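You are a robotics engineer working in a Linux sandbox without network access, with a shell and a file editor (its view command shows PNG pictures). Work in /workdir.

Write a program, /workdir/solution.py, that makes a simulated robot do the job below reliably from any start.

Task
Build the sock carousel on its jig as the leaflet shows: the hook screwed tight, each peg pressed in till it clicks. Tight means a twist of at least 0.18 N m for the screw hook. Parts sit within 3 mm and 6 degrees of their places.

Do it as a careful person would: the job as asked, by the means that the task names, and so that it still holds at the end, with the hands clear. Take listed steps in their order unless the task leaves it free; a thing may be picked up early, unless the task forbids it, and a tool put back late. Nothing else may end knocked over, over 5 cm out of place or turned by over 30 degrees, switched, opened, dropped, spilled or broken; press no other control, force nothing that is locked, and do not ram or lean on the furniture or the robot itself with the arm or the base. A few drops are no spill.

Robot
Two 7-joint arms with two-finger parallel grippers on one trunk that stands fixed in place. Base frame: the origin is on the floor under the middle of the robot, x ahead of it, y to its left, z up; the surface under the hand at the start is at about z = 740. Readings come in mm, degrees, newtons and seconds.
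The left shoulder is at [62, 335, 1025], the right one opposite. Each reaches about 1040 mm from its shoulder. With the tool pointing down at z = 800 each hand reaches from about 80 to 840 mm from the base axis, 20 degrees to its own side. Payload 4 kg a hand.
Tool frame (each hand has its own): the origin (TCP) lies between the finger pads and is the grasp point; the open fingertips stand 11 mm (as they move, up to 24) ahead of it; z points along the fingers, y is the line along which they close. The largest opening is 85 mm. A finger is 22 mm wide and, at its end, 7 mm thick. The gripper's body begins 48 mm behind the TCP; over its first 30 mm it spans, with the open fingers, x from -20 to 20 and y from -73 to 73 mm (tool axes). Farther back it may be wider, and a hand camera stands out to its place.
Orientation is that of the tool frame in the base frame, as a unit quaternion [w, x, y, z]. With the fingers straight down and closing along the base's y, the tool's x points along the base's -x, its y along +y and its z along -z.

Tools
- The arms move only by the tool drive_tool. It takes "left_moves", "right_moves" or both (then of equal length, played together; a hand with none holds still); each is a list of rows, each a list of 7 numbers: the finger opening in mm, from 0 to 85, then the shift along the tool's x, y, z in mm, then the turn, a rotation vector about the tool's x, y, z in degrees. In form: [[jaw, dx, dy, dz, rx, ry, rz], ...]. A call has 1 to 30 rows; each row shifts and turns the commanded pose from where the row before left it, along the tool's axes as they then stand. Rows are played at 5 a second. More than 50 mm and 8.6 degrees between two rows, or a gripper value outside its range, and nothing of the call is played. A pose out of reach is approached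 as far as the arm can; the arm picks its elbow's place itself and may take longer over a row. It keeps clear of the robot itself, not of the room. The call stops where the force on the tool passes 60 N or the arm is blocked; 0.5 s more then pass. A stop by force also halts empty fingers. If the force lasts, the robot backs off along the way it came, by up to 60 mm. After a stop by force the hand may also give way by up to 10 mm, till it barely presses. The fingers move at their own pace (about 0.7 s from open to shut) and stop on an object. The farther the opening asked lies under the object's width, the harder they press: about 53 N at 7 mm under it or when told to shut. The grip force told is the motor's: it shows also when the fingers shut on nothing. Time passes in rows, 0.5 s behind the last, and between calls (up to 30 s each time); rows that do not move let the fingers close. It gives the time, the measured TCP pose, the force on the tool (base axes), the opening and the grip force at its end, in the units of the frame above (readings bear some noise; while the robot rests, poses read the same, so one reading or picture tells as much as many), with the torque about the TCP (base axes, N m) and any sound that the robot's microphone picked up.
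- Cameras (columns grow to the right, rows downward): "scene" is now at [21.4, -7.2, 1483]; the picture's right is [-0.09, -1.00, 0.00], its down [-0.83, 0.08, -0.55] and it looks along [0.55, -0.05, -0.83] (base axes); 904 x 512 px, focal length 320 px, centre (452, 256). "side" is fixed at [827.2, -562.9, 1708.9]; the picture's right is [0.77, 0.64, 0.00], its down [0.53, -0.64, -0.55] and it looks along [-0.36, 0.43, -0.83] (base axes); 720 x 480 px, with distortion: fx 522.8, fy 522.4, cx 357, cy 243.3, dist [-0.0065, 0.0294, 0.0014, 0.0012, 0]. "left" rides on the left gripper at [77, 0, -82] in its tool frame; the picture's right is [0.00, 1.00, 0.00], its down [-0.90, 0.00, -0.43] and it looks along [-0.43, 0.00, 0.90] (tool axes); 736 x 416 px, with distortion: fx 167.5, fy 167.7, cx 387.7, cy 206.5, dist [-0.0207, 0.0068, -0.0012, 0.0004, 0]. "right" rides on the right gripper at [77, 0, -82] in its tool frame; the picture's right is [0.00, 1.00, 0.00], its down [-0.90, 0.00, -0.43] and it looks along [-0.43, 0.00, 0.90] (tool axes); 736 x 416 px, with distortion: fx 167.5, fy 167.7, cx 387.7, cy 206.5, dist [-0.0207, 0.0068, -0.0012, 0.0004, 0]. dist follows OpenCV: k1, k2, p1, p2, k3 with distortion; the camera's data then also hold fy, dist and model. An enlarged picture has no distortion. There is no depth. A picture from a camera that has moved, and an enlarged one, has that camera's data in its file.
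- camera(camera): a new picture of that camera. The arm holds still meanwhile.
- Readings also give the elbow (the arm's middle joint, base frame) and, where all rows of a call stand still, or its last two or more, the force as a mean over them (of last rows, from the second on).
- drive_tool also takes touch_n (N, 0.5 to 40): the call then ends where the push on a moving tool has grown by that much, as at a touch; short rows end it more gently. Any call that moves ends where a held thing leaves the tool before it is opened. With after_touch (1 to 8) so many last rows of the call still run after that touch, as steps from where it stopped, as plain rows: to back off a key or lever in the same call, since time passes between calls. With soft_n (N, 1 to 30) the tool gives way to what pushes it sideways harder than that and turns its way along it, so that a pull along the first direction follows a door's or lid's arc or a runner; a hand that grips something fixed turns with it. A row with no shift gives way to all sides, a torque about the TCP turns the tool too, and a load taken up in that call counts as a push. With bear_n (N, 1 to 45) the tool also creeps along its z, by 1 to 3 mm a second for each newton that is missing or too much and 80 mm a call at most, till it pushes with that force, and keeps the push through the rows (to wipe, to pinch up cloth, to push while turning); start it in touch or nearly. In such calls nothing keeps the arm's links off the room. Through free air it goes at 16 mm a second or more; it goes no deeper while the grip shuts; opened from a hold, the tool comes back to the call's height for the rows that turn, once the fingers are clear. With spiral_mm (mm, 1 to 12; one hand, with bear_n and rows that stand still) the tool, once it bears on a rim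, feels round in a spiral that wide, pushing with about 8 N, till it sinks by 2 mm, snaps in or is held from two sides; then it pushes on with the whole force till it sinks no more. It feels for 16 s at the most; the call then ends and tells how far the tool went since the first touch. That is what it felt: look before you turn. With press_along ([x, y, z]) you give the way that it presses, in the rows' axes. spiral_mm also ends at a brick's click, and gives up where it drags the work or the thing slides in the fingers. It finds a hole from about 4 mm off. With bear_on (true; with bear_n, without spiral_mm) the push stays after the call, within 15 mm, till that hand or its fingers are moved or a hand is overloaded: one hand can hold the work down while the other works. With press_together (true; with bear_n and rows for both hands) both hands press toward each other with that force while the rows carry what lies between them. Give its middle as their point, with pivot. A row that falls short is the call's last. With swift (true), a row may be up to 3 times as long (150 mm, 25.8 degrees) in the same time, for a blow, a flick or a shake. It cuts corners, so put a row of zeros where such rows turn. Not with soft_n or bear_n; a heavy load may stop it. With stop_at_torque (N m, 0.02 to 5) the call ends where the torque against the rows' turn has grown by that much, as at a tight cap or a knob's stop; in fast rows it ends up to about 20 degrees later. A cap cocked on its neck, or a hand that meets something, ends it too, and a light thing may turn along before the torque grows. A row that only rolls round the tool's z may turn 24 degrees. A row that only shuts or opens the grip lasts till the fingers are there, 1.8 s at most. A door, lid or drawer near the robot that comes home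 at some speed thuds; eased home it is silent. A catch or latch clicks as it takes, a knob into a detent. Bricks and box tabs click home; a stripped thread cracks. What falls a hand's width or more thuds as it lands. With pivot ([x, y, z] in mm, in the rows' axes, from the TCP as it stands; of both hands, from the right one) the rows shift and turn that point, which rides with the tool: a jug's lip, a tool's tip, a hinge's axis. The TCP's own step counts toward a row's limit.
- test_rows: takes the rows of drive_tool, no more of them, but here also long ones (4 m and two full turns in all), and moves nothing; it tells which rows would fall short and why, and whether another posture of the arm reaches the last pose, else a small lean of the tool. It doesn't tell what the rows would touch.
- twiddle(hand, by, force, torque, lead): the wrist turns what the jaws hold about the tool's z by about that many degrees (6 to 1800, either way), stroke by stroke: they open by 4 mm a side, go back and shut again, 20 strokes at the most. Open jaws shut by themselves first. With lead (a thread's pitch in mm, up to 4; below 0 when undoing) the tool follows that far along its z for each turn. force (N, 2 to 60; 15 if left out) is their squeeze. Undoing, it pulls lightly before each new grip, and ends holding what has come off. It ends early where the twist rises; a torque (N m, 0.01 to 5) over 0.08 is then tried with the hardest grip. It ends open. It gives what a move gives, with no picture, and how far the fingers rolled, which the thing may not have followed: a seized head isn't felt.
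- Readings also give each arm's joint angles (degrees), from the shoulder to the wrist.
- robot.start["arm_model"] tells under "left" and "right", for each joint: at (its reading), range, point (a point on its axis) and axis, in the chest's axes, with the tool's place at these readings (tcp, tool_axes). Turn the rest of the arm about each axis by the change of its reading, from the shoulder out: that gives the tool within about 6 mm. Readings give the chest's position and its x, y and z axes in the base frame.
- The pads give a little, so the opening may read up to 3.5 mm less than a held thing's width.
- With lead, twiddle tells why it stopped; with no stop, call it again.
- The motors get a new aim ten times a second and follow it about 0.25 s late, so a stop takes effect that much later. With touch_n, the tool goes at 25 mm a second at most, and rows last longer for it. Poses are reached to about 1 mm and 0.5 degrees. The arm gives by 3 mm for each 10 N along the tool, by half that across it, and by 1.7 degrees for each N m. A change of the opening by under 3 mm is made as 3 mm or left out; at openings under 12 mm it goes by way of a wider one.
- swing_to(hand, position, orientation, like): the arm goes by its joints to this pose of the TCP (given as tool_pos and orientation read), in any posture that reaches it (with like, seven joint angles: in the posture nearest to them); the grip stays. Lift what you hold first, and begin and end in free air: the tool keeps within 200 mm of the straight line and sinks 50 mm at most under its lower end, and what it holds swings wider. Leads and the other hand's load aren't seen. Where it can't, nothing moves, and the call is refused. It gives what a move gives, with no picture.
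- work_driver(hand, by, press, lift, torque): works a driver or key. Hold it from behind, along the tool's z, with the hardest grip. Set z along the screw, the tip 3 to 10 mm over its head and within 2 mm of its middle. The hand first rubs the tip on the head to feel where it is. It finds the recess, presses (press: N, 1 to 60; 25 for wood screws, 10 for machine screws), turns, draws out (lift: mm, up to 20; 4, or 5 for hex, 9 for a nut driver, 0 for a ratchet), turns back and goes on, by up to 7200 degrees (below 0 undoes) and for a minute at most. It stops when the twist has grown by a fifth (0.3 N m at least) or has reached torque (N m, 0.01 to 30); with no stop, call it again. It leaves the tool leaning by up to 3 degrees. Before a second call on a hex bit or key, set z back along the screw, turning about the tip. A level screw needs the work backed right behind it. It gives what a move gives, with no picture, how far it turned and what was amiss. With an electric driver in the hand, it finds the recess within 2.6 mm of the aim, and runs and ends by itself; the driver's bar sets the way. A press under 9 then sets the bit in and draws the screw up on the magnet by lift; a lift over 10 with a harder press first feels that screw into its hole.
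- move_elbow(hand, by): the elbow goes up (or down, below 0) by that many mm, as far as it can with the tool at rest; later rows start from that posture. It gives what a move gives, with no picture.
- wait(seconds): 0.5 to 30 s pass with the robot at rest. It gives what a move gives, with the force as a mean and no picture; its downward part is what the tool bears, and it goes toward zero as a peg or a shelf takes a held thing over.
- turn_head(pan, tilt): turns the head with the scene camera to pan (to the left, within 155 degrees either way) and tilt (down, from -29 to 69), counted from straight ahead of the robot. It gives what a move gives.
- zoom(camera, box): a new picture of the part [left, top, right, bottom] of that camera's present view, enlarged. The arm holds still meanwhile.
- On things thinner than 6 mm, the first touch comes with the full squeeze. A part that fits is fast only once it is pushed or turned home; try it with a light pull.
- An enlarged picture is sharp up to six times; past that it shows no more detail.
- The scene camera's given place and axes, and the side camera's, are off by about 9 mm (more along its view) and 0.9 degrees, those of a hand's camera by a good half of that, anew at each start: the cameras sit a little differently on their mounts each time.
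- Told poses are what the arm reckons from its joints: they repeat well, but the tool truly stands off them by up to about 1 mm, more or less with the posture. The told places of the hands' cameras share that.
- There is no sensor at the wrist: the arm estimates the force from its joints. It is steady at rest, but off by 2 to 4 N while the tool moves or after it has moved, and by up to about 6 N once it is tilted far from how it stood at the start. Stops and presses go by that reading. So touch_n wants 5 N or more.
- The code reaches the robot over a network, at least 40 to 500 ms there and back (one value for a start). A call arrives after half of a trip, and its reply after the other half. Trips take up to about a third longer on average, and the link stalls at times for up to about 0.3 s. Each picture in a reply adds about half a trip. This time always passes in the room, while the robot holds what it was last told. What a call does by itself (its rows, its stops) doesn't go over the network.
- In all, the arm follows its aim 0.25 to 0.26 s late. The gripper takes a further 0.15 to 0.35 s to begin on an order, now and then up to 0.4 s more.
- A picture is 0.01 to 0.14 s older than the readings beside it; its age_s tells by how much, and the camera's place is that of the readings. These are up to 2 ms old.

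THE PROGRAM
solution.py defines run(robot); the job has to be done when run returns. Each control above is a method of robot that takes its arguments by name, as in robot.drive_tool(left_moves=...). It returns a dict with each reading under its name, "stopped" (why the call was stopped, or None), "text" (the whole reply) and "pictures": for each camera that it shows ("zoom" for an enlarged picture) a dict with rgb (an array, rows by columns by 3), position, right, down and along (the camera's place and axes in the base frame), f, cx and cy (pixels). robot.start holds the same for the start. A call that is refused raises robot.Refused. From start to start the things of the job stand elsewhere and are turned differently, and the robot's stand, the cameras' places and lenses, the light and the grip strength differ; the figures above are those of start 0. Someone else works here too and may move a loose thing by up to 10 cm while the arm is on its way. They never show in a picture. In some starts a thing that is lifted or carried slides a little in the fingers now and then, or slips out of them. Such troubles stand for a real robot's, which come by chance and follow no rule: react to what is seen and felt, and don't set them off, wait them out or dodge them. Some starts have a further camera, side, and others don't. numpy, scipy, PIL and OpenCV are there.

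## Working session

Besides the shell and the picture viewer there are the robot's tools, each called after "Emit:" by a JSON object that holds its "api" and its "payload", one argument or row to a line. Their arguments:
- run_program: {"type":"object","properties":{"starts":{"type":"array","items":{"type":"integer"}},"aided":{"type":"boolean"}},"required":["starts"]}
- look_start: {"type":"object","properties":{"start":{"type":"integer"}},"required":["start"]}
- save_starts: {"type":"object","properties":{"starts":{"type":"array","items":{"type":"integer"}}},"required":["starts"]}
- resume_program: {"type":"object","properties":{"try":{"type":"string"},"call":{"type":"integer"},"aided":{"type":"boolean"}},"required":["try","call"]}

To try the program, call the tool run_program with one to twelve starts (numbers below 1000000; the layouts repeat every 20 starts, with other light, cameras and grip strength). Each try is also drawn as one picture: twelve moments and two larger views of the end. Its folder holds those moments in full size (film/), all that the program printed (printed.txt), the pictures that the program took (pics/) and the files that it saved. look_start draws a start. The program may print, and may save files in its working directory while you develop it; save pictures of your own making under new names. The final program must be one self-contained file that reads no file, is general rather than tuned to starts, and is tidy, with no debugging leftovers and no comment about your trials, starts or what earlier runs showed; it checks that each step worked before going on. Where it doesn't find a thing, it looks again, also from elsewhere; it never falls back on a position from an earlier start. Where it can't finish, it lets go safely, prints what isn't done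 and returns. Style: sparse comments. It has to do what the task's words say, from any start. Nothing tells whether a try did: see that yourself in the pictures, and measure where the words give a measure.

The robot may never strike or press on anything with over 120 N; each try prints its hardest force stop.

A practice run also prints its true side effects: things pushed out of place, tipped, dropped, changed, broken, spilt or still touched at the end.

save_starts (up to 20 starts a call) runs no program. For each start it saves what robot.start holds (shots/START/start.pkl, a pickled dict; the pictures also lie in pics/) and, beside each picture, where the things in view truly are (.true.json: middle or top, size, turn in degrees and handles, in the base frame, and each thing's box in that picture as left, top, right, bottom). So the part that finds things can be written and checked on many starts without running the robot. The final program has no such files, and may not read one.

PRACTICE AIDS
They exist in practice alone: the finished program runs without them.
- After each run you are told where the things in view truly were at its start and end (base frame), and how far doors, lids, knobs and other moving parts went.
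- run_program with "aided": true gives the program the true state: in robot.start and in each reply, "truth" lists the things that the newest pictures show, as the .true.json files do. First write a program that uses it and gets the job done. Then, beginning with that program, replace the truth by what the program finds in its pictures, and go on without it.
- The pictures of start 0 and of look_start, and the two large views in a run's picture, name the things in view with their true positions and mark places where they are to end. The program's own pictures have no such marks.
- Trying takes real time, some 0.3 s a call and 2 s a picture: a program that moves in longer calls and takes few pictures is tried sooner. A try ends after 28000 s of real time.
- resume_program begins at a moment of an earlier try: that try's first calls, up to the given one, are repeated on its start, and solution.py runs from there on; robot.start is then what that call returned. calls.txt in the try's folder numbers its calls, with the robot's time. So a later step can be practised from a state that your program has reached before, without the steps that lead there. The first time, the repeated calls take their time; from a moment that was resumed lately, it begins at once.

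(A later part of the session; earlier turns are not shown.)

```bash
cd /workdir && cat src/h_job.py
```

```text
# ---------------------------------------------------------------- the job

TIGHT = 0.55    # N m as read, which leaves room for the reading's error
PUSH = 32.0     # N on the hook that keep the hub from turning on its key
THREAD = 9.5    # the hook stands less than this too high once the stud is in its nut
PATIENCE = 14   # attempts at one step


class GiveUp(Exception):
    """The job can't be finished."""


def sits(views, kind, goal, expected=False):
    """Whether the pictures show a part in its seat. One that is expected may be partly hidden."""
    score, T = match([view.keyed(kind.colour) for view in views], kind.shape, goal, (2, 2, 3, 2, 2, 4), (6, *FINE))
    return within(kind, T, goal) and (score > 0.3 if expected else score > SURE and coloured(views, kind, T))


def within(kind, T, goal):
    heights = (apply(T, kind.shape.cloud) - apply(goal, kind.shape.cloud))[:, 2]
    return np.abs(heights).max() < kind.slack and np.linalg.norm((T - goal)[:2, 3]) < 5


class Bench:
    """What stands on the table, and moves among it."""

    def __init__(self, robot):
        self.robot = robot
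        self.hands = [Hand(robot, "left"), Hand(robot, "right")]
        self.jig = self.rest = self.leaflet = None
        self.seats = carousel()
        self.loose = []
        self.doubted = []       # spots where a part wasn't what it had seemed from above

    def other(self, hand):
        return self.hands[hand is self.hands[0]]

    def holder(self):
        return next((hand for hand in self.hands if hand.part), None)

    def room(self, hand, without=None, colour=None):
        """All that stands on the table but one part or seat, or only what has the colour."""
        jig = self.jig if hand.jig is None else hand.jig
        things = [(JIG, jig, "wood"), (REST, self.rest, "wood"), (LEAFLET, self.leaflet, "white")]
        things += [(part.kind.shape, part.pose, part.kind.colour) for part in self.loose if part is not without]
        things += [(seat.kind.shape, jig @ seat.place, seat.kind.colour)
                   for seat in self.seats if seat.filled and seat is not without]
        s = Shape()
        for shape, T, own in things:
            if T is not None and colour in (None, own):
                s.add(shape, T, False)
        return s

    def masked(self, views, without=None):
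        return [view.behind(self.room(view.hand, without)) for view in views]

    def travel(self, hand, goal, *onward, alone=True):
        """Goes to the goal; False, with no move, where that or the poses after it can't be reached."""
        other = self.other(hand)
        if alone:
            self.park(other)
        poses = route(hand, goal, self.room(hand).add(gripper_shape(other.gap), other.pose).add(other.load, other.pose))
        if poses is None or not hand.can([*poses, *onward]):
            return False
        if not hand.go(*poses):
            raise Mishap(f"the {hand.side} hand was stopped on its way")
        hand.aim = hand.pose
        return True

    def approach(self, stance, alone=True):
        if not self.travel(stance.hand, stance.above, stance.tool, alone=alone):
            stance.hand.failed.append(stance.tool)
            raise Blocked(f"the {stance.hand.side} hand can't get there that way")

    def park(self, hand):
        """Takes the hand out of the way, and its arm back into the usual posture."""
        goal = downward(430, 480 * hand.sign, 1020, 180 + 30 * hand.sign)
        if apart(hand.pose, goal)[0] > 30 and not self.travel(hand, goal, alone=False):
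            hand.go(hand.within_reach(shift(z=max(1060 - hand.aim[2, 3], 0)) @ hand.aim), step=20)
        elif np.abs(np.subtract(hand.read("joint angles"), PARKED))[:6].max() < 100:
            return
        hand.swing(goal, PARKED)

    def overhead(self, stations):
        """Pictures straight down from high over the table."""
        views = []
        for hand in self.hands:
            for x, y in stations:
                poses = [downward(x, y * hand.sign, 1080, yaw) for yaw in (90, -90)]
                if self.travel(hand, min(poses, key=lambda T: apart(T, hand.pose)[1] + 20 * hand.strain(T))):
                    views.append(hand.zoom((hand.lens["cx"], 0), 0.6))
        return views

    def circle(self, hand, middle, points):
        """Pictures of the points from all round."""
        room, views = self.room(hand), []
        outward = np.degrees(np.arctan2(*(middle - hand.shoulder)[1::-1]))
        sense = np.sign(hand.posture(hand.pose)[2]) or 1
        for roll, lean in zip(np.linspace(140, -140, 7) * sense, (18, -15, 15, -20, 0, 20, -15)):
            for distance, share in product((250, 320), (1, 0.5, 0, -0.5)):
                T = turn(z=outward + 180 + roll) @ turn(y=lean * share) @ FLIP @ CAMERA
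                T = hand.within_reach(shift(*middle - T[:3, 3]) @ T @ shift(z=-distance) @ inv(CAMERA))
                if spare(room, [T], 85, hand.load.cloud) > 20 and hand.posture(T)[1] < 112 and self.travel(hand, T):
                    views.append(hand.look(points, 15))
                    break
        if len(views) < 3:
            raise Blocked(f"the {hand.side} hand finds too few places to look from")
        return views

    def viewer(self, spot):
        return min(self.hands, key=lambda hand: np.linalg.norm(spot - hand.shoulder) + 250 * bool(hand.part))

    def calibrate(self, hand):
        """Finds how the hand's camera truly sits, from pictures of the jig. Each told pose may be a little off."""
        views = self.circle(hand, apply(self.jig, (0, 0, 50)), apply(self.jig, JIG.cloud))
        views = [view.behind(REST.moved(self.rest)) for view in views]

        def stage(v):
            hand.mount, hand.jig = shift(z=depth) @ nudge(v[:6]), self.jig @ nudge(v[6:12])
            return [(view, JIG, hand.jig @ nudge(off)) for view, off in zip(views, v[12:].reshape(-1, 6))]

        spread = (5, 5, 7, 0.6, 0.6, 0.6, 12, 12, 3, 0.2, 0.2, 3) + (0.8, 0.8, 0.8, 0.1, 0.1, 0.1) * len(views)
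        for depth in (0, 12, -12):
            if solve(stage, spread, (24, 20, 16, 14, 12, 10, 8, 6, 4, 3, 2, 1.5, 1, 0.7, 0.7))[1] > SURE:
                return
        hand.mount, hand.jig = np.eye(4), None
        raise Mishap(f"the {hand.side} camera doesn't show the jig clearly")

    def survey(self):
        """Finds all that is on the table, looking from more places while something is missing."""
        views, reviewed, self.loose = [], False, []
        for stations in (((480, 80), (480, 380)), ((620, 250), (420, 210)), ((640, 430), (420, 470))):
            views += self.overhead(stations)
            if self.find_stands(views):
                if any(hand.jig is None for hand in self.hands):
                    for hand in self.hands[::-1]:
                        if hand.jig is None:
                            self.calibrate(hand)
                    self.find_stands(views)
                elif not reviewed:
                    views += self.review()
                reviewed = True
                self.find_parts(views)
                self.hunt(views)
                if not self.missing():
                    return
        if not reviewed:
            raise Mishap("the jig, the peg rest or the leaflet isn't seen")

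    def find_stands(self, views):
        survey, seen = Survey(views), self.hands[0].jig
        jig = survey.jig() if seen is None else seen
        if jig is None:
            return False
        self.jig = shift(*jig[:2, 3], TABLE) @ turn(z=45 + wrap(heading(jig) - 45, 90))
        survey.known = self.built()
        rest, leaflet = survey.rest(), survey.leaflet()
        self.rest = self.rest if rest is None else rest
        self.leaflet = self.leaflet if leaflet is None else leaflet
        return self.rest is not None and self.leaflet is not None

    def built(self):
        s = JIG.moved(self.jig)
        for seat in self.seats:
            if seat.filled:
                s.add(seat.kind.shape, self.jig @ seat.place, False)
        return s

    def missing(self):
        """The kinds of the parts that are still needed and haven't been found."""
        wanted = [seat.kind for seat in self.seats if not seat.filled]
        for part in self.loose + [hand.part for hand in self.hands if hand.part]:
            if part.kind in wanted:
                wanted.remove(part.kind)
        return wanted

    def find_parts(self, views):
        """Finds the parts that stand in the rest or lie on the table in a usual way."""
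        def trusted(parts):
            return [part for part in parts if all(np.linalg.norm(part.middle - spot) > 25 for spot in self.doubted)]

        survey = Survey(views)
        survey.known = self.built()
        self.loose = trusted(survey.pegs(self.rest))
        survey.known.add(REST, self.rest).add(LEAFLET, self.leaflet)
        self.loose += trusted(survey.lying(self.missing()))

    def hunt(self, views):
        """Looks from all round at whatever has the colour of a missing part."""
        for kind in dict.fromkeys(self.missing()):
            spots = traces(self.masked(views), kind.colour, self.room(self.hands[0], colour=kind.colour))
            for spot in spots[:self.missing().count(kind) + 2]:
                if kind in self.missing():
                    self.study(kind, spot)

    def study(self, kind, spot):
        hand = self.viewer(spot)
        reach = np.ptp(kind.shape.cloud, axis=0).max() / 2 + 10
        try:
            views = self.masked(self.circle(hand, spot, spot + reach * np.vstack([np.eye(3), -np.eye(3)])))
        except Blocked:
            return self.park(hand)
        score, T = stray_pose(views, kind, spot, self.room(hand, colour=kind.colour))
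        if score > SURE and coloured(views, kind, T):
            if kind.shape is COVER and tilt(T) > 90:
                T = T @ shift(z=10) @ turn(x=180)
            seat = next((seat for seat in self.open_seats()
                         if seat.kind is kind and within(kind, T, hand.jig @ seat.place)), None)
            if seat:
                seat.fill(True)
            else:
                self.loose.append(Part(kind, T, stray=True))

    def open_seats(self):
        """The seats that the present step may have filled, and those whose parts nothing holds down yet."""
        now = next(seat.kind for seat in self.seats if not seat.done)
        last = next((seat.kind for seat in self.seats[::-1] if seat.filled), None)
        return [seat for seat in self.seats if (seat.kind is now and not seat.done and now.shape is not HOOK)
                or (seat.kind is last and last.shape in (HUB, ARM))]

    def review(self):
        """Sees which of the open seats hold their parts, and returns the pictures."""
        middle = apply(self.jig, (0, 0, 95))
        hand = self.viewer(middle)
        views = self.circle(hand, middle, [apply(self.jig @ turn(z=a), (150, 0, 95)) for a in range(0, 360, 90)])
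        for seat in self.open_seats():
            seat.fill(sits(self.masked(views, seat), seat.kind, hand.jig @ seat.place, seat.filled))
        return views


class Carrier(Bench):
    """Picks parts up, passes them from hand to hand and sets them down."""

    def seat_stances(self, hand, seat, grips):
        goals = [hand.jig @ seat.place @ turn(z=a) for a in seat.kind.turns]
        return stances(hand, goals, grips, self.room(hand), seat.kind.entry + 14)

    def takes(self, part, more=Shape()):
        grips, rooms = part.grips(), {hand: self.room(hand, part).add(more) for hand in self.hands}
        return [take for hand, room in rooms.items() if not covered(part, room)
                for take in stances(hand, [part.pose], grips, room)]

    def gives(self, seat):
        return [give for hand in self.hands for give in self.seat_stances(hand, seat, seat.kind.grips)]

    def best_pass(self, kind, giver, hold, gives):
        """The other hand's grip, the openings and the part's pose for passing it on, and the cost."""
        taker, room = self.other(giver), self.room(giver)
        by_grip = {}
        for give in sorted(gives, key=lambda give: give.strain):
            if give.hand is taker:
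                by_grip.setdefault(give.grip, []).append(give)
        usable = ((grip, jaws) for grip, options in by_grip.items()
                  if (jaws := passing_jaws(hold, grip)) and easiest(options))
        best, least = None, np.inf
        for grip, jaws in islice(usable, 8):
            pose, cost = meeting(kind.shape, giver, hold, taker, grip, room, max(self.jig[0, 3] - 60, 400))
            if cost + grip.cost < least:
                best, least = (grip, jaws, pose), cost + grip.cost
        return best, least

    def plan_pick(self, seat, parts):
        """The part to pick up for the seat and the stance for it, leaving suitable parts for its like."""
        parts = parts or [part for part in self.loose if part.kind is seat.kind]
        seats = [seat] + [s for s in self.seats if s.kind is seat.kind and not s.filled and s is not seat]
        takes, gives = [self.takes(part) for part in parts], [self.gives(s) for s in seats[:len(parts)]]
        costs = [[min(direct(mine, ends)[1], 12) for mine in takes] for ends in gives]
        first = linear_sum_assignment(costs)[1][0] if parts else None
        for k in sorted(range(len(parts)), key=lambda k: (not parts[k].stray, k != first)):
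            take = direct(takes[k], gives[0])[0] or self.indirect(seat.kind, takes[k], gives[0])
            if take:
                return parts[k], take
        raise Mishap(f"no {seat.kind.name} is seen where a hand can get at it")

    def indirect(self, kind, takes, gives):
        """The best pick for passing the part to the other hand, or else for setting it down elsewhere."""
        free = (take for take in sorted(takes, key=lambda take: take.strain) if take.squeeze < np.inf)
        return cheapest((take.strain + take.squeeze + 0.25,
                         lambda t=take: min(self.best_pass(kind, t.hand, t.grip, gives)[1] / 4, 5), take)
                        for take in islice(free, 20))[0]

    def sight(self, hand, part, lies):
        """Looks closely at a loose part and corrects its pose; returns by how much."""
        kind, before = part.kind, part.pose
        views = self.masked([hand.look(apply(part.pose, kind.shape.cloud), 14).keyed(kind.colour)], part)
        if part.lie:
            ground = part.pose @ inv(part.lie.pose)
            ground[2, 3] = hand.jig[2, 3]
            score, lie, ground = best_near(lambda T: best_lie(views, lies, T, (8, 6, *FINE)), ground, 7)
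            pose = ground @ lie.pose
        else:
            lie, spot = None, shift(*part.middle)
            shape = kind.shape.moved(inv(spot) @ before)
            score, T = max((match(views, shape, spot @ shift(x, y), (10, 10, 1.5, 0, 0, 10), (8, 6, *FINE))
                            for x, y in ((0, 0), *product((4, -4), (4, -4)))), key=lambda entry: entry[0])
            pose = T @ inv(spot) @ before
        if score < SURE or not coloured(views, kind, pose):
< truncated lines 298-443 >
...pose @ taker.bias
        if share < 0.35:
            taker.failed.append(tool)
            raise Blocked(f"the {taker.side} camera doesn't show the {part.kind.name} clearly")
        near = taker.go(tool @ shift(z=10 - BACK)) and taker.go(tool, step=6, touch_n=8)
        if near:
            taker.grip(0)
        if not near or abs(taker.gap - grip.width) > 4:
            taker.release(jaw)
            taker.failed.append(tool)
            raise Mishap(f"the {taker.side} hand can't take the {part.kind.name}")
        taker.part, taker.hold, taker.misses = part, Grip(grip.pose, grip.width), 0
        giver.release(opening)
        giver.go(giver.aim @ shift(z=-BACK), step=12)
        self.park(giver)
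        self.check_held(taker)
        return True


class Builder(Carrier):
    """Builds the parts in."""

    def locate(self, seat, stance):
        """The part's pose in the seat, corrected by a look at what carries it."""
        hand, goal, base = stance.hand, stance.pose, seat.base
        shape, T = (base.kind.shape, hand.jig @ base.place) if base else (JIG, hand.jig)
        views = [hand.look(apply(T, shape.cloud))]
        if base:
            views = self.masked(views, base)
        if len(views[0].visible(shape, T)[0]) < 40:
            return goal
        spread = (2, 2, 0, 0, 0, 0 if shape is COVER else 3)
        share, found = best_near(lambda U: fit(views, shape, U, spread)[::-1], T, 3.5)
        if share < 0.4:
            hand.failed.append(stance.tool)
            raise Mishap(f"the place for the {seat.kind.name} doesn't look as it should")
        if seat.kind.shape is ARM:
            pin = apply(goal, (-66, 0, 0))
            return shift(*apply(found @ inv(T), pin) - pin) @ goal
        return found @ inv(T) @ goal

    def insert(self, hand, seat, stance):
        """Lowers the held part into the seat, trying a little to each side where it catches."""
        kind = seat.kind
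        self.approach(stance)
        offsets, limit = 0.8 * np.array([(0, 0), (0, 0), (0, 1), (0, -1), (1, 0), (-1, 0)]), kind.slack
        if kind.shape is HOOK:
            offsets, limit = 2.2 * offsets[:, ::-1], THREAD + 3 * hand.misses
        for dx, dy in offsets:
            self.check_held(hand)
            goal = self.locate(seat, stance)
            tool = goal @ shift(dx, dy) @ hand.hold.pose @ hand.bias
            hand.go(shift(z=stance.hover) @ tool @ inv(hand.pose) @ hand.aim, step=10)
            hand.settle(shift(z=kind.entry + 2) @ tool)
            hand.go(shift(z=-kind.entry - (3 if kind.shape is PEG else 5)) @ hand.aim,
                    step=max(1.5, kind.entry / 27), touch_n=7)
            height = (hand.pose - tool)[2, 3]
            if height < limit:
                return goal
            hand.rise(stance.hover - height, 6)
            hand.aim = hand.pose
        hand.misses += 1
        hand.failed.append(stance.tool)
        raise Mishap(f"the {kind.name} doesn't go in")

    def inspect(self, hand, seat, goal):
        if not sits(self.masked([hand.look(apply(goal, seat.kind.shape.cloud))], seat), seat.kind, goal):
            raise Mishap(f"the {seat.kind.name} doesn't seem to sit in its place")

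    def fill(self, seat, parts=None):
        hand = self.holder() or self.fetch(partial(self.plan_pick, seat, parts))
        options = self.seat_stances(hand, seat, [hand.hold])
        if seat.kind.shape is HOOK:     # the first stroke needs the wrist's whole range
            options = [stance for stance in options if 115 < hand.posture(stance.tool)[2] < 150]
        stance = easiest(options)
        if hand.misses >= MISSES or (stance is None and not self.pass_on(hand, seat)):
            self.set_down(hand)
        elif stance:
            clicks = hand.clicks
            goal = self.insert(hand, seat, stance)
            if seat.kind.shape is HOOK:
                return self.screw(hand, seat, True)
            hand.release(stance.jaw)
            hand.rise(45)
            self.inspect(hand, seat, goal)
            seat.fill(True)
            seat.done |= hand.clicks > clicks

    def fit_hook(self, seat):
        """Puts the hook on the stud and screws it down, or goes on where it already stands there."""
        for part in self.loose:
            T = inv(self.jig @ seat.place) @ part.pose
            if part.kind is seat.kind and np.hypot(*T[:2, 3]) < 5 and tilt(T) < 8 and abs(T[2, 3]) < 12:
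                part.pose = self.jig @ seat.place @ shift(*T[:3, 3]) @ turn(z=heading(T))
                hand = self.grasp(lambda: (part, easiest(t for t in self.takes(part) if t.grip in RING_GRIPS)))
                return self.screw(hand, seat, T[2, 3] > 6)
        self.fill(seat)

    def twist(self, hand, angle, drop=0.0, **options):
        """Rolls the tool about its axis; clockwise from above is positive."""
        start, n = hand.aim, int(np.ceil(abs(angle) / (12 if options else 22.5)))
        return hand.go(*[start @ shift(z=drop * k / n) @ turn(z=angle * k / n) for k in range(1, n + 1)],
                       spin=24, **options)

    def regrip(self, hand, low):
        """Takes the hook's ring anew, by half turns, with the wrist's roll just above `low`."""
        part, back = hand.part, (hand.posture(hand.aim)[2] - low) // 180 * 180
        if back:
            hand.release(62)
            self.twist(hand, back)
            hand.grip(0)
            hand.part, hand.hold.pose = part, hand.hold.pose @ turn(z=back)
            hand.check_hold()

    def tighten(self, hand):
        """Tightens the snug hook with the hub in the middle of its play on the key.

        Turning back drags the hub to one end of the play; a push keeps it in the middle afterward.
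        """
        def must(moved):
            if not moved:
                raise Mishap("the hand was stopped while it turned the hook")

        self.regrip(hand, -115)
        must(self.twist(hand, -78) and self.twist(hand, 3.8))
        hand.pause()
        slack, unloaded = hand.read("torque")[2], hand.force[2]
        must(hand.go(hand.aim @ shift(z=10), step=3))
        depth = 10 * PUSH / np.clip(hand.force[2] - unloaded, 13, PUSH)
        must(hand.go(hand.aim @ shift(z=depth - 10), step=3) and self.twist(hand, 40))
        for _ in range(18):
            must(self.twist(hand, 4))
            hand.pause()
            if tight := hand.read("torque")[2] - slack > TIGHT:
                self.twist(hand, -3)
                break
        hand.rise(depth, 6)
        return tight

    def screw(self, hand, seat, fresh):
        """Screws the hook, which the hand holds on the stud, down till it is tight."""
        try:
            if fresh:
                hand.go(hand.aim @ shift(z=4.5), step=1.5)
                self.twist(hand, hand.posture(hand.aim)[2] + 95, 3)
            for _ in range(18):
                self.regrip(hand, -20)
                free = self.twist(hand, hand.posture(hand.aim)[2] + 95, 0.7, stop_at_torque=0.3)
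                if not free and self.tighten(hand):
                    break
            else:
                raise Mishap("the hook doesn't get tight")
            yaw = heading(inv(hand.jig) @ hand.pose @ inv(hand.hold.pose))
        finally:
            hand.release(40)
            hand.rise(70)
        seat.place = shift(z=seat.place[2, 3]) @ turn(z=yaw)
        self.inspect(hand, seat, hand.jig @ seat.place)
        seat.fill(True)

    def press(self, seats):
        """Presses pegs home with shut fingertips. Of two, each hand holds the carousel down for the other."""
        options = [[stance for hand in self.hands
                    for stance in stances(hand, [hand.jig @ seat.place], THUMBS, self.room(hand, seat), 25)]
                   for seat in seats]
        chosen, _ = cheapest((sum(s.strain for s in group), partial(crowding, group), group)
                             for group in product(*options) if len({s.hand for s in group}) == len(group))
        if chosen is None:
            raise Mishap(f"a {seats[0].kind.name} can't be reached to press it")
        hands, tops = [stance.hand for stance in chosen], {}
        for seat, stance, hand in zip(seats, chosen, hands):
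            hand.jaw = 0.0
            self.approach(stance, alone=not tops)
            tops[hand] = self.locate(seat, stance) @ stance.grip.pose @ hand.bias
        for hand in hands:
            hand.go(shift(z=5) @ tops[hand] @ inv(hand.pose) @ hand.aim, step=6)
            hand.pause()
        unloaded = {hand: hand.force for hand in hands}
        pressing = [hand for hand, seat in zip(hands, seats) if not seat.done]
        due, full = self.clicks + len(pressing), set()
        self.together(hands, -10)
        for hand in pressing * 2:       # a click may come from the other hand's peg
            if self.clicks < due and hand not in full and self.push(hand, unloaded[hand], tops[hand]):
                full.add(hand)
        for seat in seats:
            seat.done |= self.clicks >= due or (seat.forced and len(full) == len(pressing))
            seat.forced |= len(full) == len(pressing)
        self.together(hands, 40)
        if not all(seat.done for seat in seats):
            for stance in chosen:
                stance.hand.failed.append(stance.tool)
            raise Mishap(f"a {seats[0].kind.name} didn't click")

    @property
    def clicks(self):
        return sum(hand.clicks for hand in self.hands)

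    def push(self, hand, unloaded, top):
        """Pushes a peg till a click. True where, with none, it bore more than any catch needs."""
        start, clicks, force = hand.aim, hand.clicks, np.zeros(3)
        while hand.clicks == clicks and force[2] < 49 and (start - hand.aim)[2, 3] < 45:
            if not hand.go(shift(*np.clip(force[:2] / 5, -1, 1), -3 if force[2] < 40 else -1.5) @ hand.aim):
                break
            hand.pause()
            force = hand.force - unloaded
        on_top = abs((hand.pose - top)[2, 3]) < 7
        hand.go(start, step=5)
        return on_top and force[2] > 45 and hand.clicks == clicks

    def together(self, hands, height):
        """Moves the hands up or down at once."""
        moves = {}
        for hand in hands:
            moves[f"{hand.side}_moves"], aims = hand.rows([shift(z=height * k / 6) @ hand.aim for k in range(1, 7)])
            hand.aim = aims[-1]
        reply = self.robot.drive_tool(**moves)
        hands[0].clicks += clicks_in(reply)
        for hand in hands:
            hand.reply = reply
        if reply["stopped"]:
            raise Mishap("the hands were stopped at the pegs")

    def advance(self):
        """Takes the next step of the leaflet, the seats farthest from the pegs' hand first."""
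        kind = next(seat.kind for seat in self.seats if not seat.done)
        shoulder = self.hands[int(self.rest[1, 3] < self.jig[1, 3])].shoulder
        todo = sorted((seat for seat in self.seats if seat.kind is kind and not seat.done),
                      key=lambda seat: -np.linalg.norm((self.jig @ seat.place)[:3, 3] - shoulder))
        empty, holder = [seat for seat in todo if not seat.filled], self.holder()
        if holder and (holder.part.kind is not kind or not empty):
            self.set_down(holder)
        elif kind.shape is HOOK:
            self.fit_hook(todo[0])
        elif kind.shape is not PEG:
            self.fill(todo[0])
        elif holder or not todo[0].filled:
            self.fill_slot(todo, empty)
        elif kind is KINDS["red"]:
            self.press(todo[:1])
        else:
            pegs = [seat for seat in self.seats if seat.kind.shape is PEG and seat.done]
            self.press([todo[0], min(pegs, key=lambda seat: seat.place[:2, 3] @ todo[0].place[:2, 3])])

    def fill_slot(self, todo, empty):
        """A peg for a slot that is hard to serve goes by way of a near one, where the other hand takes it."""
        def cost(parts, seat):
            return direct([take for part in parts for take in self.takes(part)], self.gives(seat))[1]

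        holder = self.holder()
        if holder:
            served = (seat for seat in empty if easiest(self.seat_stances(holder, seat, [holder.hold])))
            return self.fill(next(served, empty[0]))
        far, pegs = empty[0], [part for part in self.loose if part.kind is empty[0].kind]
        straight = cost(pegs, far)
        for near in todo[:todo.index(far):-1] if straight > 3 else ():
            part = Part(near.kind, self.jig @ near.place)
            was, near.filled = near.filled, False
            if cost([part], far) < straight - 1:
                if was:
                    self.loose.append(part)
                    return self.fill(far, [part])
                if cost(pegs, near) < 3:
                    return self.fill(near)
            near.filled = was
        return self.fill(far)

    def withdraw(self):
        """Takes both hands out of the way, wherever they were stopped."""
        for hand in sorted(self.hands, key=lambda hand: bool(hand.part)):
            hand.pause()
            hand.aim = hand.pose
            hand.check_hold()
            if hand.pose[2, 3] < 1000:
                away = shift(z=40) @ hand.aim if hand.part else hand.aim @ shift(z=-BACK)
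                hand.go(hand.within_reach(away), step=5, touch_n=12)
        for hand in sorted(self.hands, key=lambda hand: bool(hand.part)):
            self.park(hand)
            if not hand.part and hand.gap < 80:
                hand.grip(85)

    def build(self):
        astray, lost, best, attempts = True, True, 0, 0
        while not all(seat.done for seat in self.seats):
            progress = sum(seat.filled + seat.done for seat in self.seats)
            if progress > best:
                best, attempts, self.doubted = progress, 0, []
                for hand in self.hands:
                    hand.failed = []
            attempts += 1
            if attempts > PATIENCE:
                raise GiveUp("one step failed again and again")
            try:
                if astray:
                    self.withdraw()
                if lost:
                    self.survey()
                    if not self.holder():
                        self.make_way()
                astray = lost = False
                self.advance()
            except (Mishap, self.robot.Refused) as mishap:
                print(f"Trying again: {mishap}.")
                astray, lost = True, lost or not isinstance(mishap, Blocked)
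                if getattr(mishap, "spot", None) is not None:
                    self.doubted.append(mishap.spot)

    def finish(self):
        """Sets down what is still held and takes the hands away."""
        for _ in range(4):
            try:
                self.withdraw()
                if not self.holder():
                    return
                self.set_down(self.holder())
            except (Mishap, GiveUp, self.robot.Refused) as mishap:
                print(f"Clearing up: {mishap}.")
```

```bash
cd /workdir && sed -n 296,446p src/h_job.py
```

```text
            pose = T @ inv(spot) @ before
        if score < SURE or not coloured(views, kind, pose):
            raise Mishap(f"the {kind.name} isn't where it was", part.middle)
        part.pose, part.lie = pose, lie
        return max(apart(before, pose))

    def grasp(self, plan):
        """Grips the part that plan() names, planning anew if it lies otherwise than thought."""
        for _ in range(4):
            part, take = plan()
            if take is None:
                break
            hand, grip = take.hand, take.grip
            hand.jaw = take.jaw
            self.approach(take)
            if self.sight(hand, part, part.kind.lies) > 8:
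                continue
            tool = part.pose @ grip.pose @ hand.bias
            hand.go(shift(z=HOVER - 8) @ tool)
            hand.go(tool, step=8, touch_n=8)
            if (hand.pose - tool)[2, 3] > 3:
                hand.failed.append(tool)
                raise Mishap(f"the fingers met something on the way to the {part.kind.name}", part.middle)
            if self.sight(hand, part, [part.lie]) > 6:
                raise Mishap(f"the {part.kind.name} has moved")
            hand.grip(0)
            if abs(hand.gap - grip.width) > 4:
                hand.release(take.jaw)
                hand.failed.append(tool)
                raise Mishap(f"the fingers didn't shut squarely on the {part.kind.name}", part.middle)
            self.loose.remove(part)
            hand.part, hand.hold, hand.misses = part, Grip(grip.pose, grip.width), 0
            return hand
        raise Mishap(f"the {part.kind.name} can't be gripped", part.middle)

    def fetch(self, plan):
        hand = self.grasp(plan)
        kind = hand.part.kind
        if not hand.rise(max(HOVER, kind.entry + 25)):
            hand.release(min(hand.gap + 14, 85))
            raise Mishap(f"the {kind.name} didn't come up")
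        self.check_held(hand)
        return hand

    def check_held(self, hand):
        """Measures how the part sits in the fingers; a long slide is believed less than a short one."""
        def worth(fitted):
            explained, of = view.explained(held, fitted[0])
            return fitted[1] * np.sqrt(explained / (of + 1e-6)) - sum(apart(fitted[0], view.tool)) / 250

        held, spread = hand.load, (1.5, 0.7, 4, 1, 4, 2)
        view = hand.look(apply(hand.pose, held.cloud), 14).keyed(hand.part.kind.colour)
        view.mask = gripper_shape(hand.gap, False).moved(view.tool)
        T, share = fit([view], held, view.tool, spread)
        if share < 0.68:
            slides = product((0, -5, 5), (0,), (0, 5, -5), (0,), (0, -10, 10), (0,))
            fits = [fit([view], held, view.tool @ nudge(v), spread) for v in slides]
            T, share = max([(T, share)] + [fitted for fitted in fits if fitted[1] > 0.6], key=worth)
        if share > SURE:
            hand.hold.pose = hand.hold.pose @ inv(T) @ view.tool

    def set_down(self, hand):
        """Lays the held part on a free spot of the table, within reach of both hands if there is one."""
        part, room = hand.part, self.room(hand)
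        spots = np.array([(self.jig[0, 3] + x, self.jig[1, 3] + y, TABLE + 8)
                          for x in range(-40, 160, 45) for y in range(-450, 451, 45)])
        needed = np.ptp(part.kind.shape.cloud, axis=0).max() / 2 + 35
        free = room.clearance(spots, needed + 40) - needed
        lowest = max(hand.load.cloud[:, 2].max(), finger_reach(hand.gap) + 2)
        ways = [(lie.pose, lie, 0) for lie in part.kind.lies if lie.yaws]
        ways.append((downward(0, 0, lowest) @ inv(hand.hold.pose), None, 5))
        if part.stray:
            under = apply(part.pose, part.kind.shape.cloud)[:, 2].min()
            ways.append((shift(*-part.middle[:2], 1 - under) @ part.pose, None, 2))
        options = []
        for (x, y, _), width in zip(spots[free > 0], free[free > 0]):
            far = max(np.hypot(*(h.shoulder[:2] - (x, y))) for h in self.hands)
            for (pose, lie, more), yaw in product(ways, range(0, 360, 30)):
                for stance in stances(hand, [shift(x, y, hand.jig[2, 3]) @ turn(z=yaw) @ pose], [hand.hold], room):
                    cost = stance.strain + more + 4 * ramp(far, 600, 850) - width / 40
                    options.append((cost, lambda s=stance: s.squeeze, (stance, lie)))
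        found, _ = cheapest(options)
        if found is None:
            raise GiveUp(f"there is no room to set the {part.kind.name} down")
        stance, part.lie = found
        self.approach(stance)
        hand.go(shift(z=-3) @ stance.tool @ hand.bias, step=4, touch_n=6)
        hand.release(stance.jaw)
        part.pose, part.stray = stance.pose, not part.lie
        self.loose.append(part)
        hand.rise(HOVER)
        if not part.lie:
            raise Mishap(f"the {part.kind.name} may have tipped over")

    def extract(self, part, hand, grip):
        """Takes a part that is hemmed in out into the open."""
        tool, jaw = part.pose @ grip.pose, round(grip.width + 9)
        outside = tool @ shift(z=-SLANT)
        hand.failed.append(tool)
        hand.jaw = jaw
        if not self.travel(hand, outside, tool):
            raise Mishap(f"the {hand.side} hand can't get at the {part.kind.name} that way")
        hand.go(tool, step=5, touch_n=8)
        if apart(hand.pose, tool)[0] < 5:
            hand.grip(0)
        if not hand.go(outside, step=5, touch_n=12):
            hand.grip(jaw)
            hand.go(outside, step=5, touch_n=12)
        if hand.jaw or hand.gap < 4:
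            raise Mishap(f"the {part.kind.name} didn't come out")
        self.loose.remove(part)
        hand.part, hand.hold, hand.misses = part, Grip(grip.pose, hand.gap), MISSES
        self.set_down(hand)

    def make_way(self):
        """Moves parts that are hemmed in, and those that the carousel's arms would hem in."""
        for part in self.loose:
            if (part.stray or part.lie) and not easiest(self.takes(part)):
                if found := way_in(self.hands, part, self.room(self.hands[0], part)):
                    self.extract(part, *found)
                    raise Mishap(f"the {part.kind.name} may have shifted in the fingers")
                if part.lie:
                    raise Mishap(f"the {part.kind.name} seems to lie against something", part.middle)
        arms = Shape()
        for seat in self.seats:
            if seat.kind.shape is ARM and not seat.filled:
                arms.add(ARM, self.jig @ seat.place, False)
        for part in [part for part in self.loose if part.lie and arms.solids]:
            if not easiest(self.takes(part, arms)) and easiest(self.takes(part)):
                self.set_down(self.fetch(lambda: (part, easiest(self.takes(part)))))

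    def pass_on(self, giver, seat):
        """Gives the part to the other hand, in a grip that suits the seat. False where there is none."""
        taker, part = self.other(giver), giver.part
        plan, _ = self.best_pass(part.kind, giver, giver.hold, self.seat_stances(taker, seat, seat.kind.grips))
        if plan is None:
            return False
        grip, (opening, jaw), pose = plan
        for hand, tool, back in ((giver, pose @ giver.hold.pose, 0), (taker, pose @ grip.pose, BACK)):
            if not self.travel(hand, tool @ shift(z=-back), tool @ shift(z=back - BACK), alone=hand is giver):
                hand.failed.append(tool)
                raise Blocked(f"the hands can't meet to pass the {part.kind.name}")
            taker.jaw = jaw
        self.check_held(giver)
        pose = giver.pose @ inv(giver.bias) @ inv(giver.hold.pose)
        view = taker.look(apply(pose, part.kind.shape.cloud)).behind(gripper_shape(giver.gap).moved(giver.pose))
        pose, share = fit([view.keyed(part.kind.colour)], part.kind.shape, pose, (3, 3, 3, 2, 2, 2), (8, 6, *FINE))
        tool = pose @ grip.pose @ taker.bias
        if share < 0.35:
            taker.failed.append(tool)
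            raise Blocked(f"the {taker.side} camera doesn't show the {part.kind.name} clearly")
```

```bash
cd /workdir && cat src/g_plan.py && cat src/c_kinds.py
```

```text
# ---------------------------------------------------------------- planning

HOVER = 60.0    # how far over a grip the hand stops to look
BACK = 70.0     # how far the hands draw back from a part that they pass
SLANT = 130.0   # the straight way in to a part that is hemmed in
BOUNDS = np.array([(-np.inf, -630, TABLE), (930, 750, np.inf)])     # the table, and walls that may stand beside it


def spare(room, tools, gap, load=np.zeros((0, 3))):
    """The least room, in mm, that the gripper and its load have to spare at these tool poses."""
    points, needs = gripper_cloud(round(gap))
    points, needs = np.vstack([points, load]), np.r_[needs, np.full(len(load), 3.0)]
    world = np.vstack([apply(T, points) for T in tools])
    gaps = np.minimum(room.clearance(world), np.minimum(world - BOUNDS[0], BOUNDS[1] - world).min(1))
    return (gaps.reshape(len(tools), -1) - needs).min()


def cheapest(options):
    """Of (cost, check, value), the value that is cheapest once its slow check is added, and that cost."""
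    found, least = None, np.inf
    for cost, check, value in sorted(options, key=lambda option: option[0]):
        if cost >= least:
            break
        cost += check()
        if cost < least:
            found, least = value, cost
    return found, least


class Stance:
    """A hand that comes from above to hold a part at a pose with a grip."""

    def __init__(self, hand, pose, grip, room, hover=HOVER):
        self.hand, self.pose, self.grip, self.room, self.hover = hand, pose, grip, room, hover
        self.tool = pose @ grip.pose
        self.above = shift(z=hover) @ self.tool
        self.jaw = min(grip.width + 20, 82)
        self.strain = np.inf
        lean = tilt(self.tool @ FLIP)
        if lean < 33:
            self.strain = max(hand.strain(self.tool), hand.strain(self.above)) + (lean / 20) ** 2 + grip.cost / 2
            self.strain += hand.doubt(self.tool)

    @cached_property
    def squeeze(self):
        """A cost for want of room. It also narrows the opening where that helps."""
        width = self.grip.width
        tools = [shift(z=z) @ self.tool for z in (3, 18, 38, self.hover)]
        shut = spare(self.room, tools[:1], width)
        if shut < 0:
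            return np.inf
        costs = {}
        for more, cost in ((22, 0.0), (14, 0.1), (8, 0.6)) if width else ((0, 0.0),):
            free = min(shut, spare(self.room, tools, width + more))
            costs[width + more] = cost + 2 * ramp(-free, -3.2, 0) if free >= 0 else np.inf
            if free > 3.2:
                break
        self.jaw = min(costs, key=costs.get)
        return costs[self.jaw]


def stances(hand, poses, grips, room, hover=HOVER):
    made = (Stance(hand, pose, grip, room, hover) for pose in poses for grip in grips)
    return [stance for stance in made if stance.strain < np.inf]


def easiest(options):
    return cheapest((stance.strain, lambda s=stance: s.squeeze, stance) for stance in options)[0]


def direct(takes, gives):
    """The best of the stances for picking up that also serves for setting down, and the cost of both."""
    onward = {}
    for give in gives:
        onward.setdefault((give.hand, give.grip), []).append(give)
    return cheapest((take.strain + give.strain, lambda t=take, g=give: t.squeeze + g.squeeze, take)
                    for take in takes for give in onward.get((take.hand, take.grip), ()))


def covered(part, room):
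    """Whether a part that lies low down would catch on something if it were lifted."""
    points = apply(part.pose, part.kind.shape.cloud)
    lifted = np.vstack([points + (0, 0, z) for z in range(20, 130, 10)])
    return points[:, 2].max() < TABLE + 66 and room.clearance(lifted).min() < 2


def slants(part):
    """Grips from any side, however askew, for a part that is hemmed in."""
    shape = part.kind.shape
    grid = lattice(shape.cloud.min(0) + 0.5, shape.cloud.max(0), 2.5).reshape(-1, 3)
    body = apply(part.pose, grid[shape.clearance(grid) < 0])
    for yaw in range(0, 360, 12):
        frame = shift(*part.middle[:2]) @ turn(z=yaw)
        along, _, up = apply(inv(frame), body).T
        for x, lean in product(np.arange(along.min() + 4, along.max() - 3, 9), range(-65, 66, 13)):
            low = up[np.abs(along - x) < 25].min() + 1.5 + 11 * abs(np.sin(np.radians(lean)))
            tips = frame @ shift(x, 0, low) @ turn(y=lean) @ FLIP
            u, v, w = apply(inv(tips), body).T
            inside, held = (np.abs(u) < 14) & (w < 2), np.sum((np.abs(u) < 10) & (w < -1))
            across, halves = v[inside], (v[inside & (u < 0)], v[inside & (u >= 0)])
            if held < 25 or min(map(len, halves)) == 0 or abs(np.ptp(halves[0]) - np.ptp(halves[1])) > 10:
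                continue
            if (width := np.ptp(across) + 2.5) < 75:
                tool = tips @ shift(y=across.min() + np.ptp(across) / 2, z=-finger_reach(0.75 * width))
                yield Grip(inv(part.pose) @ tool, width, width / 20 + 60 / held + (lean / 40) ** 2)


def way_in(hands, part, room):
    """The hand and the grip that get best at a part that is hemmed in, or None."""
    def tight(grip):
        tool, jaw = part.pose @ grip.pose, grip.width + 9
        way = [tool @ shift(z=-back) for back in np.linspace(15, SLANT, 6)]
        way += [shift(z=z) @ way[-1] for z in (30, 60, 100)]
        load = apply(inv(grip.pose), part.kind.shape.cloud)
        free = (spare(room, [tool], jaw) > -1.5 and spare(room, way, jaw) > 0 and spare(room, way, jaw, load) > -4
                and part.kind.shape.clearance(apply(grip.pose, gripper_cloud(round(jaw))[0])).min() > 0)
        return 0 if free else np.inf

    options = []
    for grip, hand in product(slants(part), hands):
        tool = part.pose @ grip.pose
        cost = grip.cost + max(hand.strain(tool), hand.strain(tool @ shift(z=-SLANT))) + hand.doubt(tool)
        options.append((cost, partial(tight, grip), (hand, grip)))
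    return cheapest(options)[0]


def route(hand, goal, room):
    """Poses to the goal that rise no higher than needed and keep the wrist off its stops, or None."""
    start = hand.aim
    gap = hand.gap if hand.part else max(hand.gap, hand.jaw)
    load = hand.load.cloud
    at_goal = spare(room, [goal], gap, load)
    if at_goal < -2:
        return None
    enough = min(16, spare(room, [start], gap, load), at_goal) - 1.5
    rolled = -hand.sign * hand.read("joint angles")[6]

    def rolls(poses):
        return np.unwrap([rolled] + [hand.posture(T)[2] for T in [start, *poses]], period=360)[1:]

    extra = min((0, 360, -360), key=lambda more: np.abs(rolls(between(start, goal, more))).max() + abs(more) / 99)
    for height in np.arange(min(start[2, 3], goal[2, 3]), TABLE + 480, 25):
        A, B = (shift(z=max(height - T[2, 3], 0)) @ T for T in (start, goal))
        poses = [hand.within_reach(T) for T in between(start, A) + between(A, B, extra) + between(B, goal)] or [goal]
        middles = [shift(*(T - U)[:3, 3] / 2) @ U for T, U in zip([start, *poses], poses)]
        if spare(room, poses + middles, gap, load) >= enough:
            return poses
    return None


def passing_jaws(hold, grip):
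    """Openings with which one hand can let go and the other take hold, or None where they'd clash."""
    far = shift(z=TABLE + 1000)
    jaws = []
    for mine, other in ((hold, grip), (grip, hold)):
        room = Shape().add(gripper_shape(other.width), far @ other.pose)
        tools = [far @ mine.pose @ shift(z=-back) for back in (0, 20, 45)]
        if spare(room, tools[:1], mine.width) < 2:
            return None
        jaws.append(next((mine.width + more for more in (22, 12) if spare(room, tools, mine.width + more) > 0), None))
    return jaws if all(jaws) else None


def meeting(shape, giver, hold, taker, grip, room, x):
    """The part's pose in the air at which the hands can best pass it, and the cost."""
    def tight(ways):
        roomy = (spare(room, tools, own.width + 22, apply(inv(own.pose), shape.cloud)) > 25 for _, own, tools in ways)
        return 0 if all(roomy) else np.inf

    a, b = hold.pose[:3, 2], grip.pose[:3, 2]
    across = unit(a - b)
    up = -unit(a + b + 0.01 * hold.pose[:3, 0])
    up = unit(up - across * (up @ across))
    R = np.eye(4)
    R[:3, :3] = [taker.sign * np.cross(across, up), taker.sign * across, up]
    R = R @ shift(*-(hold.pose + grip.pose)[:3, 3] / 2)
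    pitches = range(0, 360, 30) if a @ b < -0.6 else (0, 25, -25)
    options = []
    for y, z, pitch in product(range(-250, 251, 100), range(110, 380, 45), pitches):
        T = shift(x, y, TABLE + z) @ turn(y=pitch) @ R
        ways = [(hand, own, [T @ own.pose, T @ own.pose @ shift(z=-BACK)])
                for hand, own in ((giver, hold), (taker, grip))]
        cost = z / 150 + sum(max(map(hand.strain, tools)) + hand.doubt(tools[0]) for hand, _, tools in ways)
        options.append((cost, partial(tight, ways), T))
    return cheapest(options)


def crowding(group):
    """A cost for want of room, with the hands in these stances at once."""
    cost = sum(stance.squeeze for stance in group)
    if len(group) == 2:
        a, b = group
        crossed = a.hand.sign * (a.tool - b.tool)[1, 3] < 0
        if crossed or spare(Shape().add(gripper_shape(0), a.tool), [b.tool], 0) < 25:
            return np.inf
        cost += sum(abs(stance.hand.posture(stance.tool)[2]) for stance in group) / 180
    return cost


# ---------------------------------------------------------------- kinds of parts and their seats

class Lie:
    """A usual way for a part to lie on the table.

    `height` is that of its upper side, `yaws` are the turns that give outlines of their own, and
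    `twins` the further turns that only its marks tell apart.
    """

    def __init__(self, shape, pose, height, yaws=range(0, 360, 10), twins=(0,)):
        self.shape, self.pose = shape.moved(pose), pose
        self.height, self.yaws, self.twins = height, yaws, twins


class Grip:
    """The tool's pose in the part's frame."""

    def __init__(self, pose, width, cost=0.0):
        self.pose, self.width, self.cost = pose, width, cost


def pinches(tips, width, yaws=(0, 180), leans=(0, 9, -9, 17, -17, 25, -25), cost=0.0, lie=np.eye(4)):
    """Grips from above with the fingertips at `tips`, leaning about the line along which they close."""
    return [Grip(inv(lie) @ shift(*tips) @ shift(z=11 * abs(np.sin(np.radians(lean)))) @ turn(z=yaw) @ turn(y=lean)
                 @ downward(0, 0, finger_reach(width)), width, cost) for yaw in yaws for lean in leans]


def diameters(z, width, cost=0.0):
    return [((0, 0, z), turn(z=a)[:3, 0], width, cost) for a in range(0, 180, 15)]


class Kind:
    """A kind of part.

    `handles` are (point, closing line, width, cost) for gripping it however it lies. It fits its seat
    at the `turns`, enters it `entry` higher up, and is in once it stands less than `slack` too high.
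    """

    def __init__(self, name, shape, colour, lies, grips, handles, turns, entry, slack):
        self.name, self.shape, self.colour = name, shape, colour
        self.lies, self.grips, self.handles = lies, grips, handles
        self.turns, self.entry, self.slack = turns, entry, slack


def hub_kind():
    lies = [Lie(HUB, np.eye(4), 16, (0,), (0, 22, 45, 67))]
    grips = pinches((0, 0, 3), 58, range(45, 360, 90))
    grips += pinches((0, 0, 3), 58, [a for a in range(0, 360, 15) if a % 90 != 45], cost=0.5)
    return Kind("hub", HUB, "white", lies, grips, diameters(6, 58) + diameters(38, 8, 1), range(0, 360, 90), 8, 4)


def arm_kind():
    lies = [Lie(ARM, np.eye(4), 12, range(0, 180, 4), (0, 180)),
            Lie(ARM, shift(z=12) @ turn(x=180), 12, (), (0, 180))]
    grips = [grip for x, cost in ((-8, 0), (7, 0.3), (-26, 0.6)) for grip in pinches((x, 0, 2.5), 20, cost=cost)]
    handles = [((x, 0, 6), line, width, abs(x) / 40) for x in (-55, -26, 0, 30, 60)
               for line, width in (((0, 1, 0), 20), ((0, 0, 1), 12))]
    return Kind("arm", ARM, "teal", lies, grips, handles, (0,), 12, 3.5)


def cover_kind():
    lies = [Lie(COVER, np.eye(4), 10, (0,))]
    handles = diameters(5, 58) + [(apply(turn(z=a), (20, 0, 5)), (0, 0, 1), 10, 1) for a in range(0, 360, 45)]
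    return Kind("cover", COVER, "white", lies, pinches((0, 0, 2), 58, range(0, 360, 20)), handles,
                range(0, 360, 40), 24, 4)


def hook_kind():
    lies = [Lie(HOOK, shift(-35, 0, 14.4) @ turn(y=96) @ turn(z=roll), 12) for roll in (73, -73)]
    grips = list(RING_GRIPS)
    for lie in lies:
        grips += pinches((-26, 0, 3.5), 28, lie=lie.pose)
    for roll in range(3, 360, 10):
        grips += pinches((9.6, 0, 4.5), 19, (90, 270), (0,), 1.0, turn(y=90) @ turn(z=roll))
    handles = diameters(9, 28) + [((0, 0, 9.6), (0, 0, 1), 19, 2), ((0, 0, 76), (0, 1, 0), 7, 2)]
    return Kind("hook", HOOK, "teal", lies, grips, handles, range(0, 360, 20), 14, 3)


def peg_kind(colour):
    handles = [((0, 0, -17), (1, 0, 0), 19, 0), ((0, 0, -24), (0, 1, 0), 9, 0.5),
               ((0, 0, 7), (0, 1, 0), 14, 1), ((0, 0, 7), (1, 0, 0), 28, 1)]
    return Kind(colour + " peg", PEG, colour, [], pinches((0, 0, 3), 14), handles, (0, 180), 61, 12)


RING_GRIPS = pinches((0, 0, 41), 7, leans=(0,))
THUMBS = [grip for yaw in range(0, 360, 90) for lean in (0, 9, -9, 17, -17)
          for grip in pinches((-6 * np.sign(lean), 0, 14.9), 0, (0,), (lean,), yaw % 180 / 300, turn(z=yaw))]
KINDS = {"hub": hub_kind(), "arm": arm_kind(), "cover": cover_kind(), "hook": hook_kind(),
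         "red": peg_kind("red"), "yellow": peg_kind("yellow")}


class Part:
    """A part that isn't built in. It has a `lie` on the table, stands in a hole, or is `stray`."""

    def __init__(self, kind, pose, lie=None, stray=False):
        self.kind, self.pose, self.lie, self.stray = kind, pose, lie, stray

    @property
    def middle(self):
        return apply(self.pose, self.kind.shape.cloud.mean(0))

    def grips(self):
        grips = list(self.kind.grips)
        if tilt(self.pose) < 6 or (self.lie and self.lie.yaws):
            return grips
        up = self.pose[2, :3]
        for point, line, width, cost in self.kind.handles:
            if abs(up @ line) < 0.55:
                across = unit(np.cross(line, up))
                frame = shift(*point)
                frame[:3, :3] = np.c_[across, line, np.cross(across, line)]
                grips += [grip for grip in pinches((0, 0, -3.5), width, cost=cost, lie=inv(frame))
                          if self.kind.shape.clearance(apply(grip.pose, gripper_cloud(width + 8)[0])).min() > 0]
        return grips


class Seat:
    """A place in the carousel, in the jig's frame, and the seat whose part carries it."""

    def __init__(self, kind, place, base=None):
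        self.kind, self.place, self.base = KINDS[kind], place, base
        self.filled = self.done = False
        self.forced = False     # pushed with full force before, with no click: it had clicked already

    def fill(self, filled):
        """A peg isn't done before it has clicked."""
        self.filled, self.done = bool(filled), bool(filled) and self.kind.shape is not PEG


def carousel():
    hub = Seat("hub", shift(z=69.8))
    arms = [Seat("arm", turn(z=90 * k) @ shift(86.1, 0, 82.4), hub) for k in range(4)]
    cover = Seat("cover", shift(z=94.6), hub)
    pegs = [Seat(colour, arm.place @ shift(x, 0, 12), arm) for colour, x in SLOTS.items() for arm in arms]
    return [hub, *arms, cover, Seat("hook", shift(z=104.6), cover), *pegs]
```

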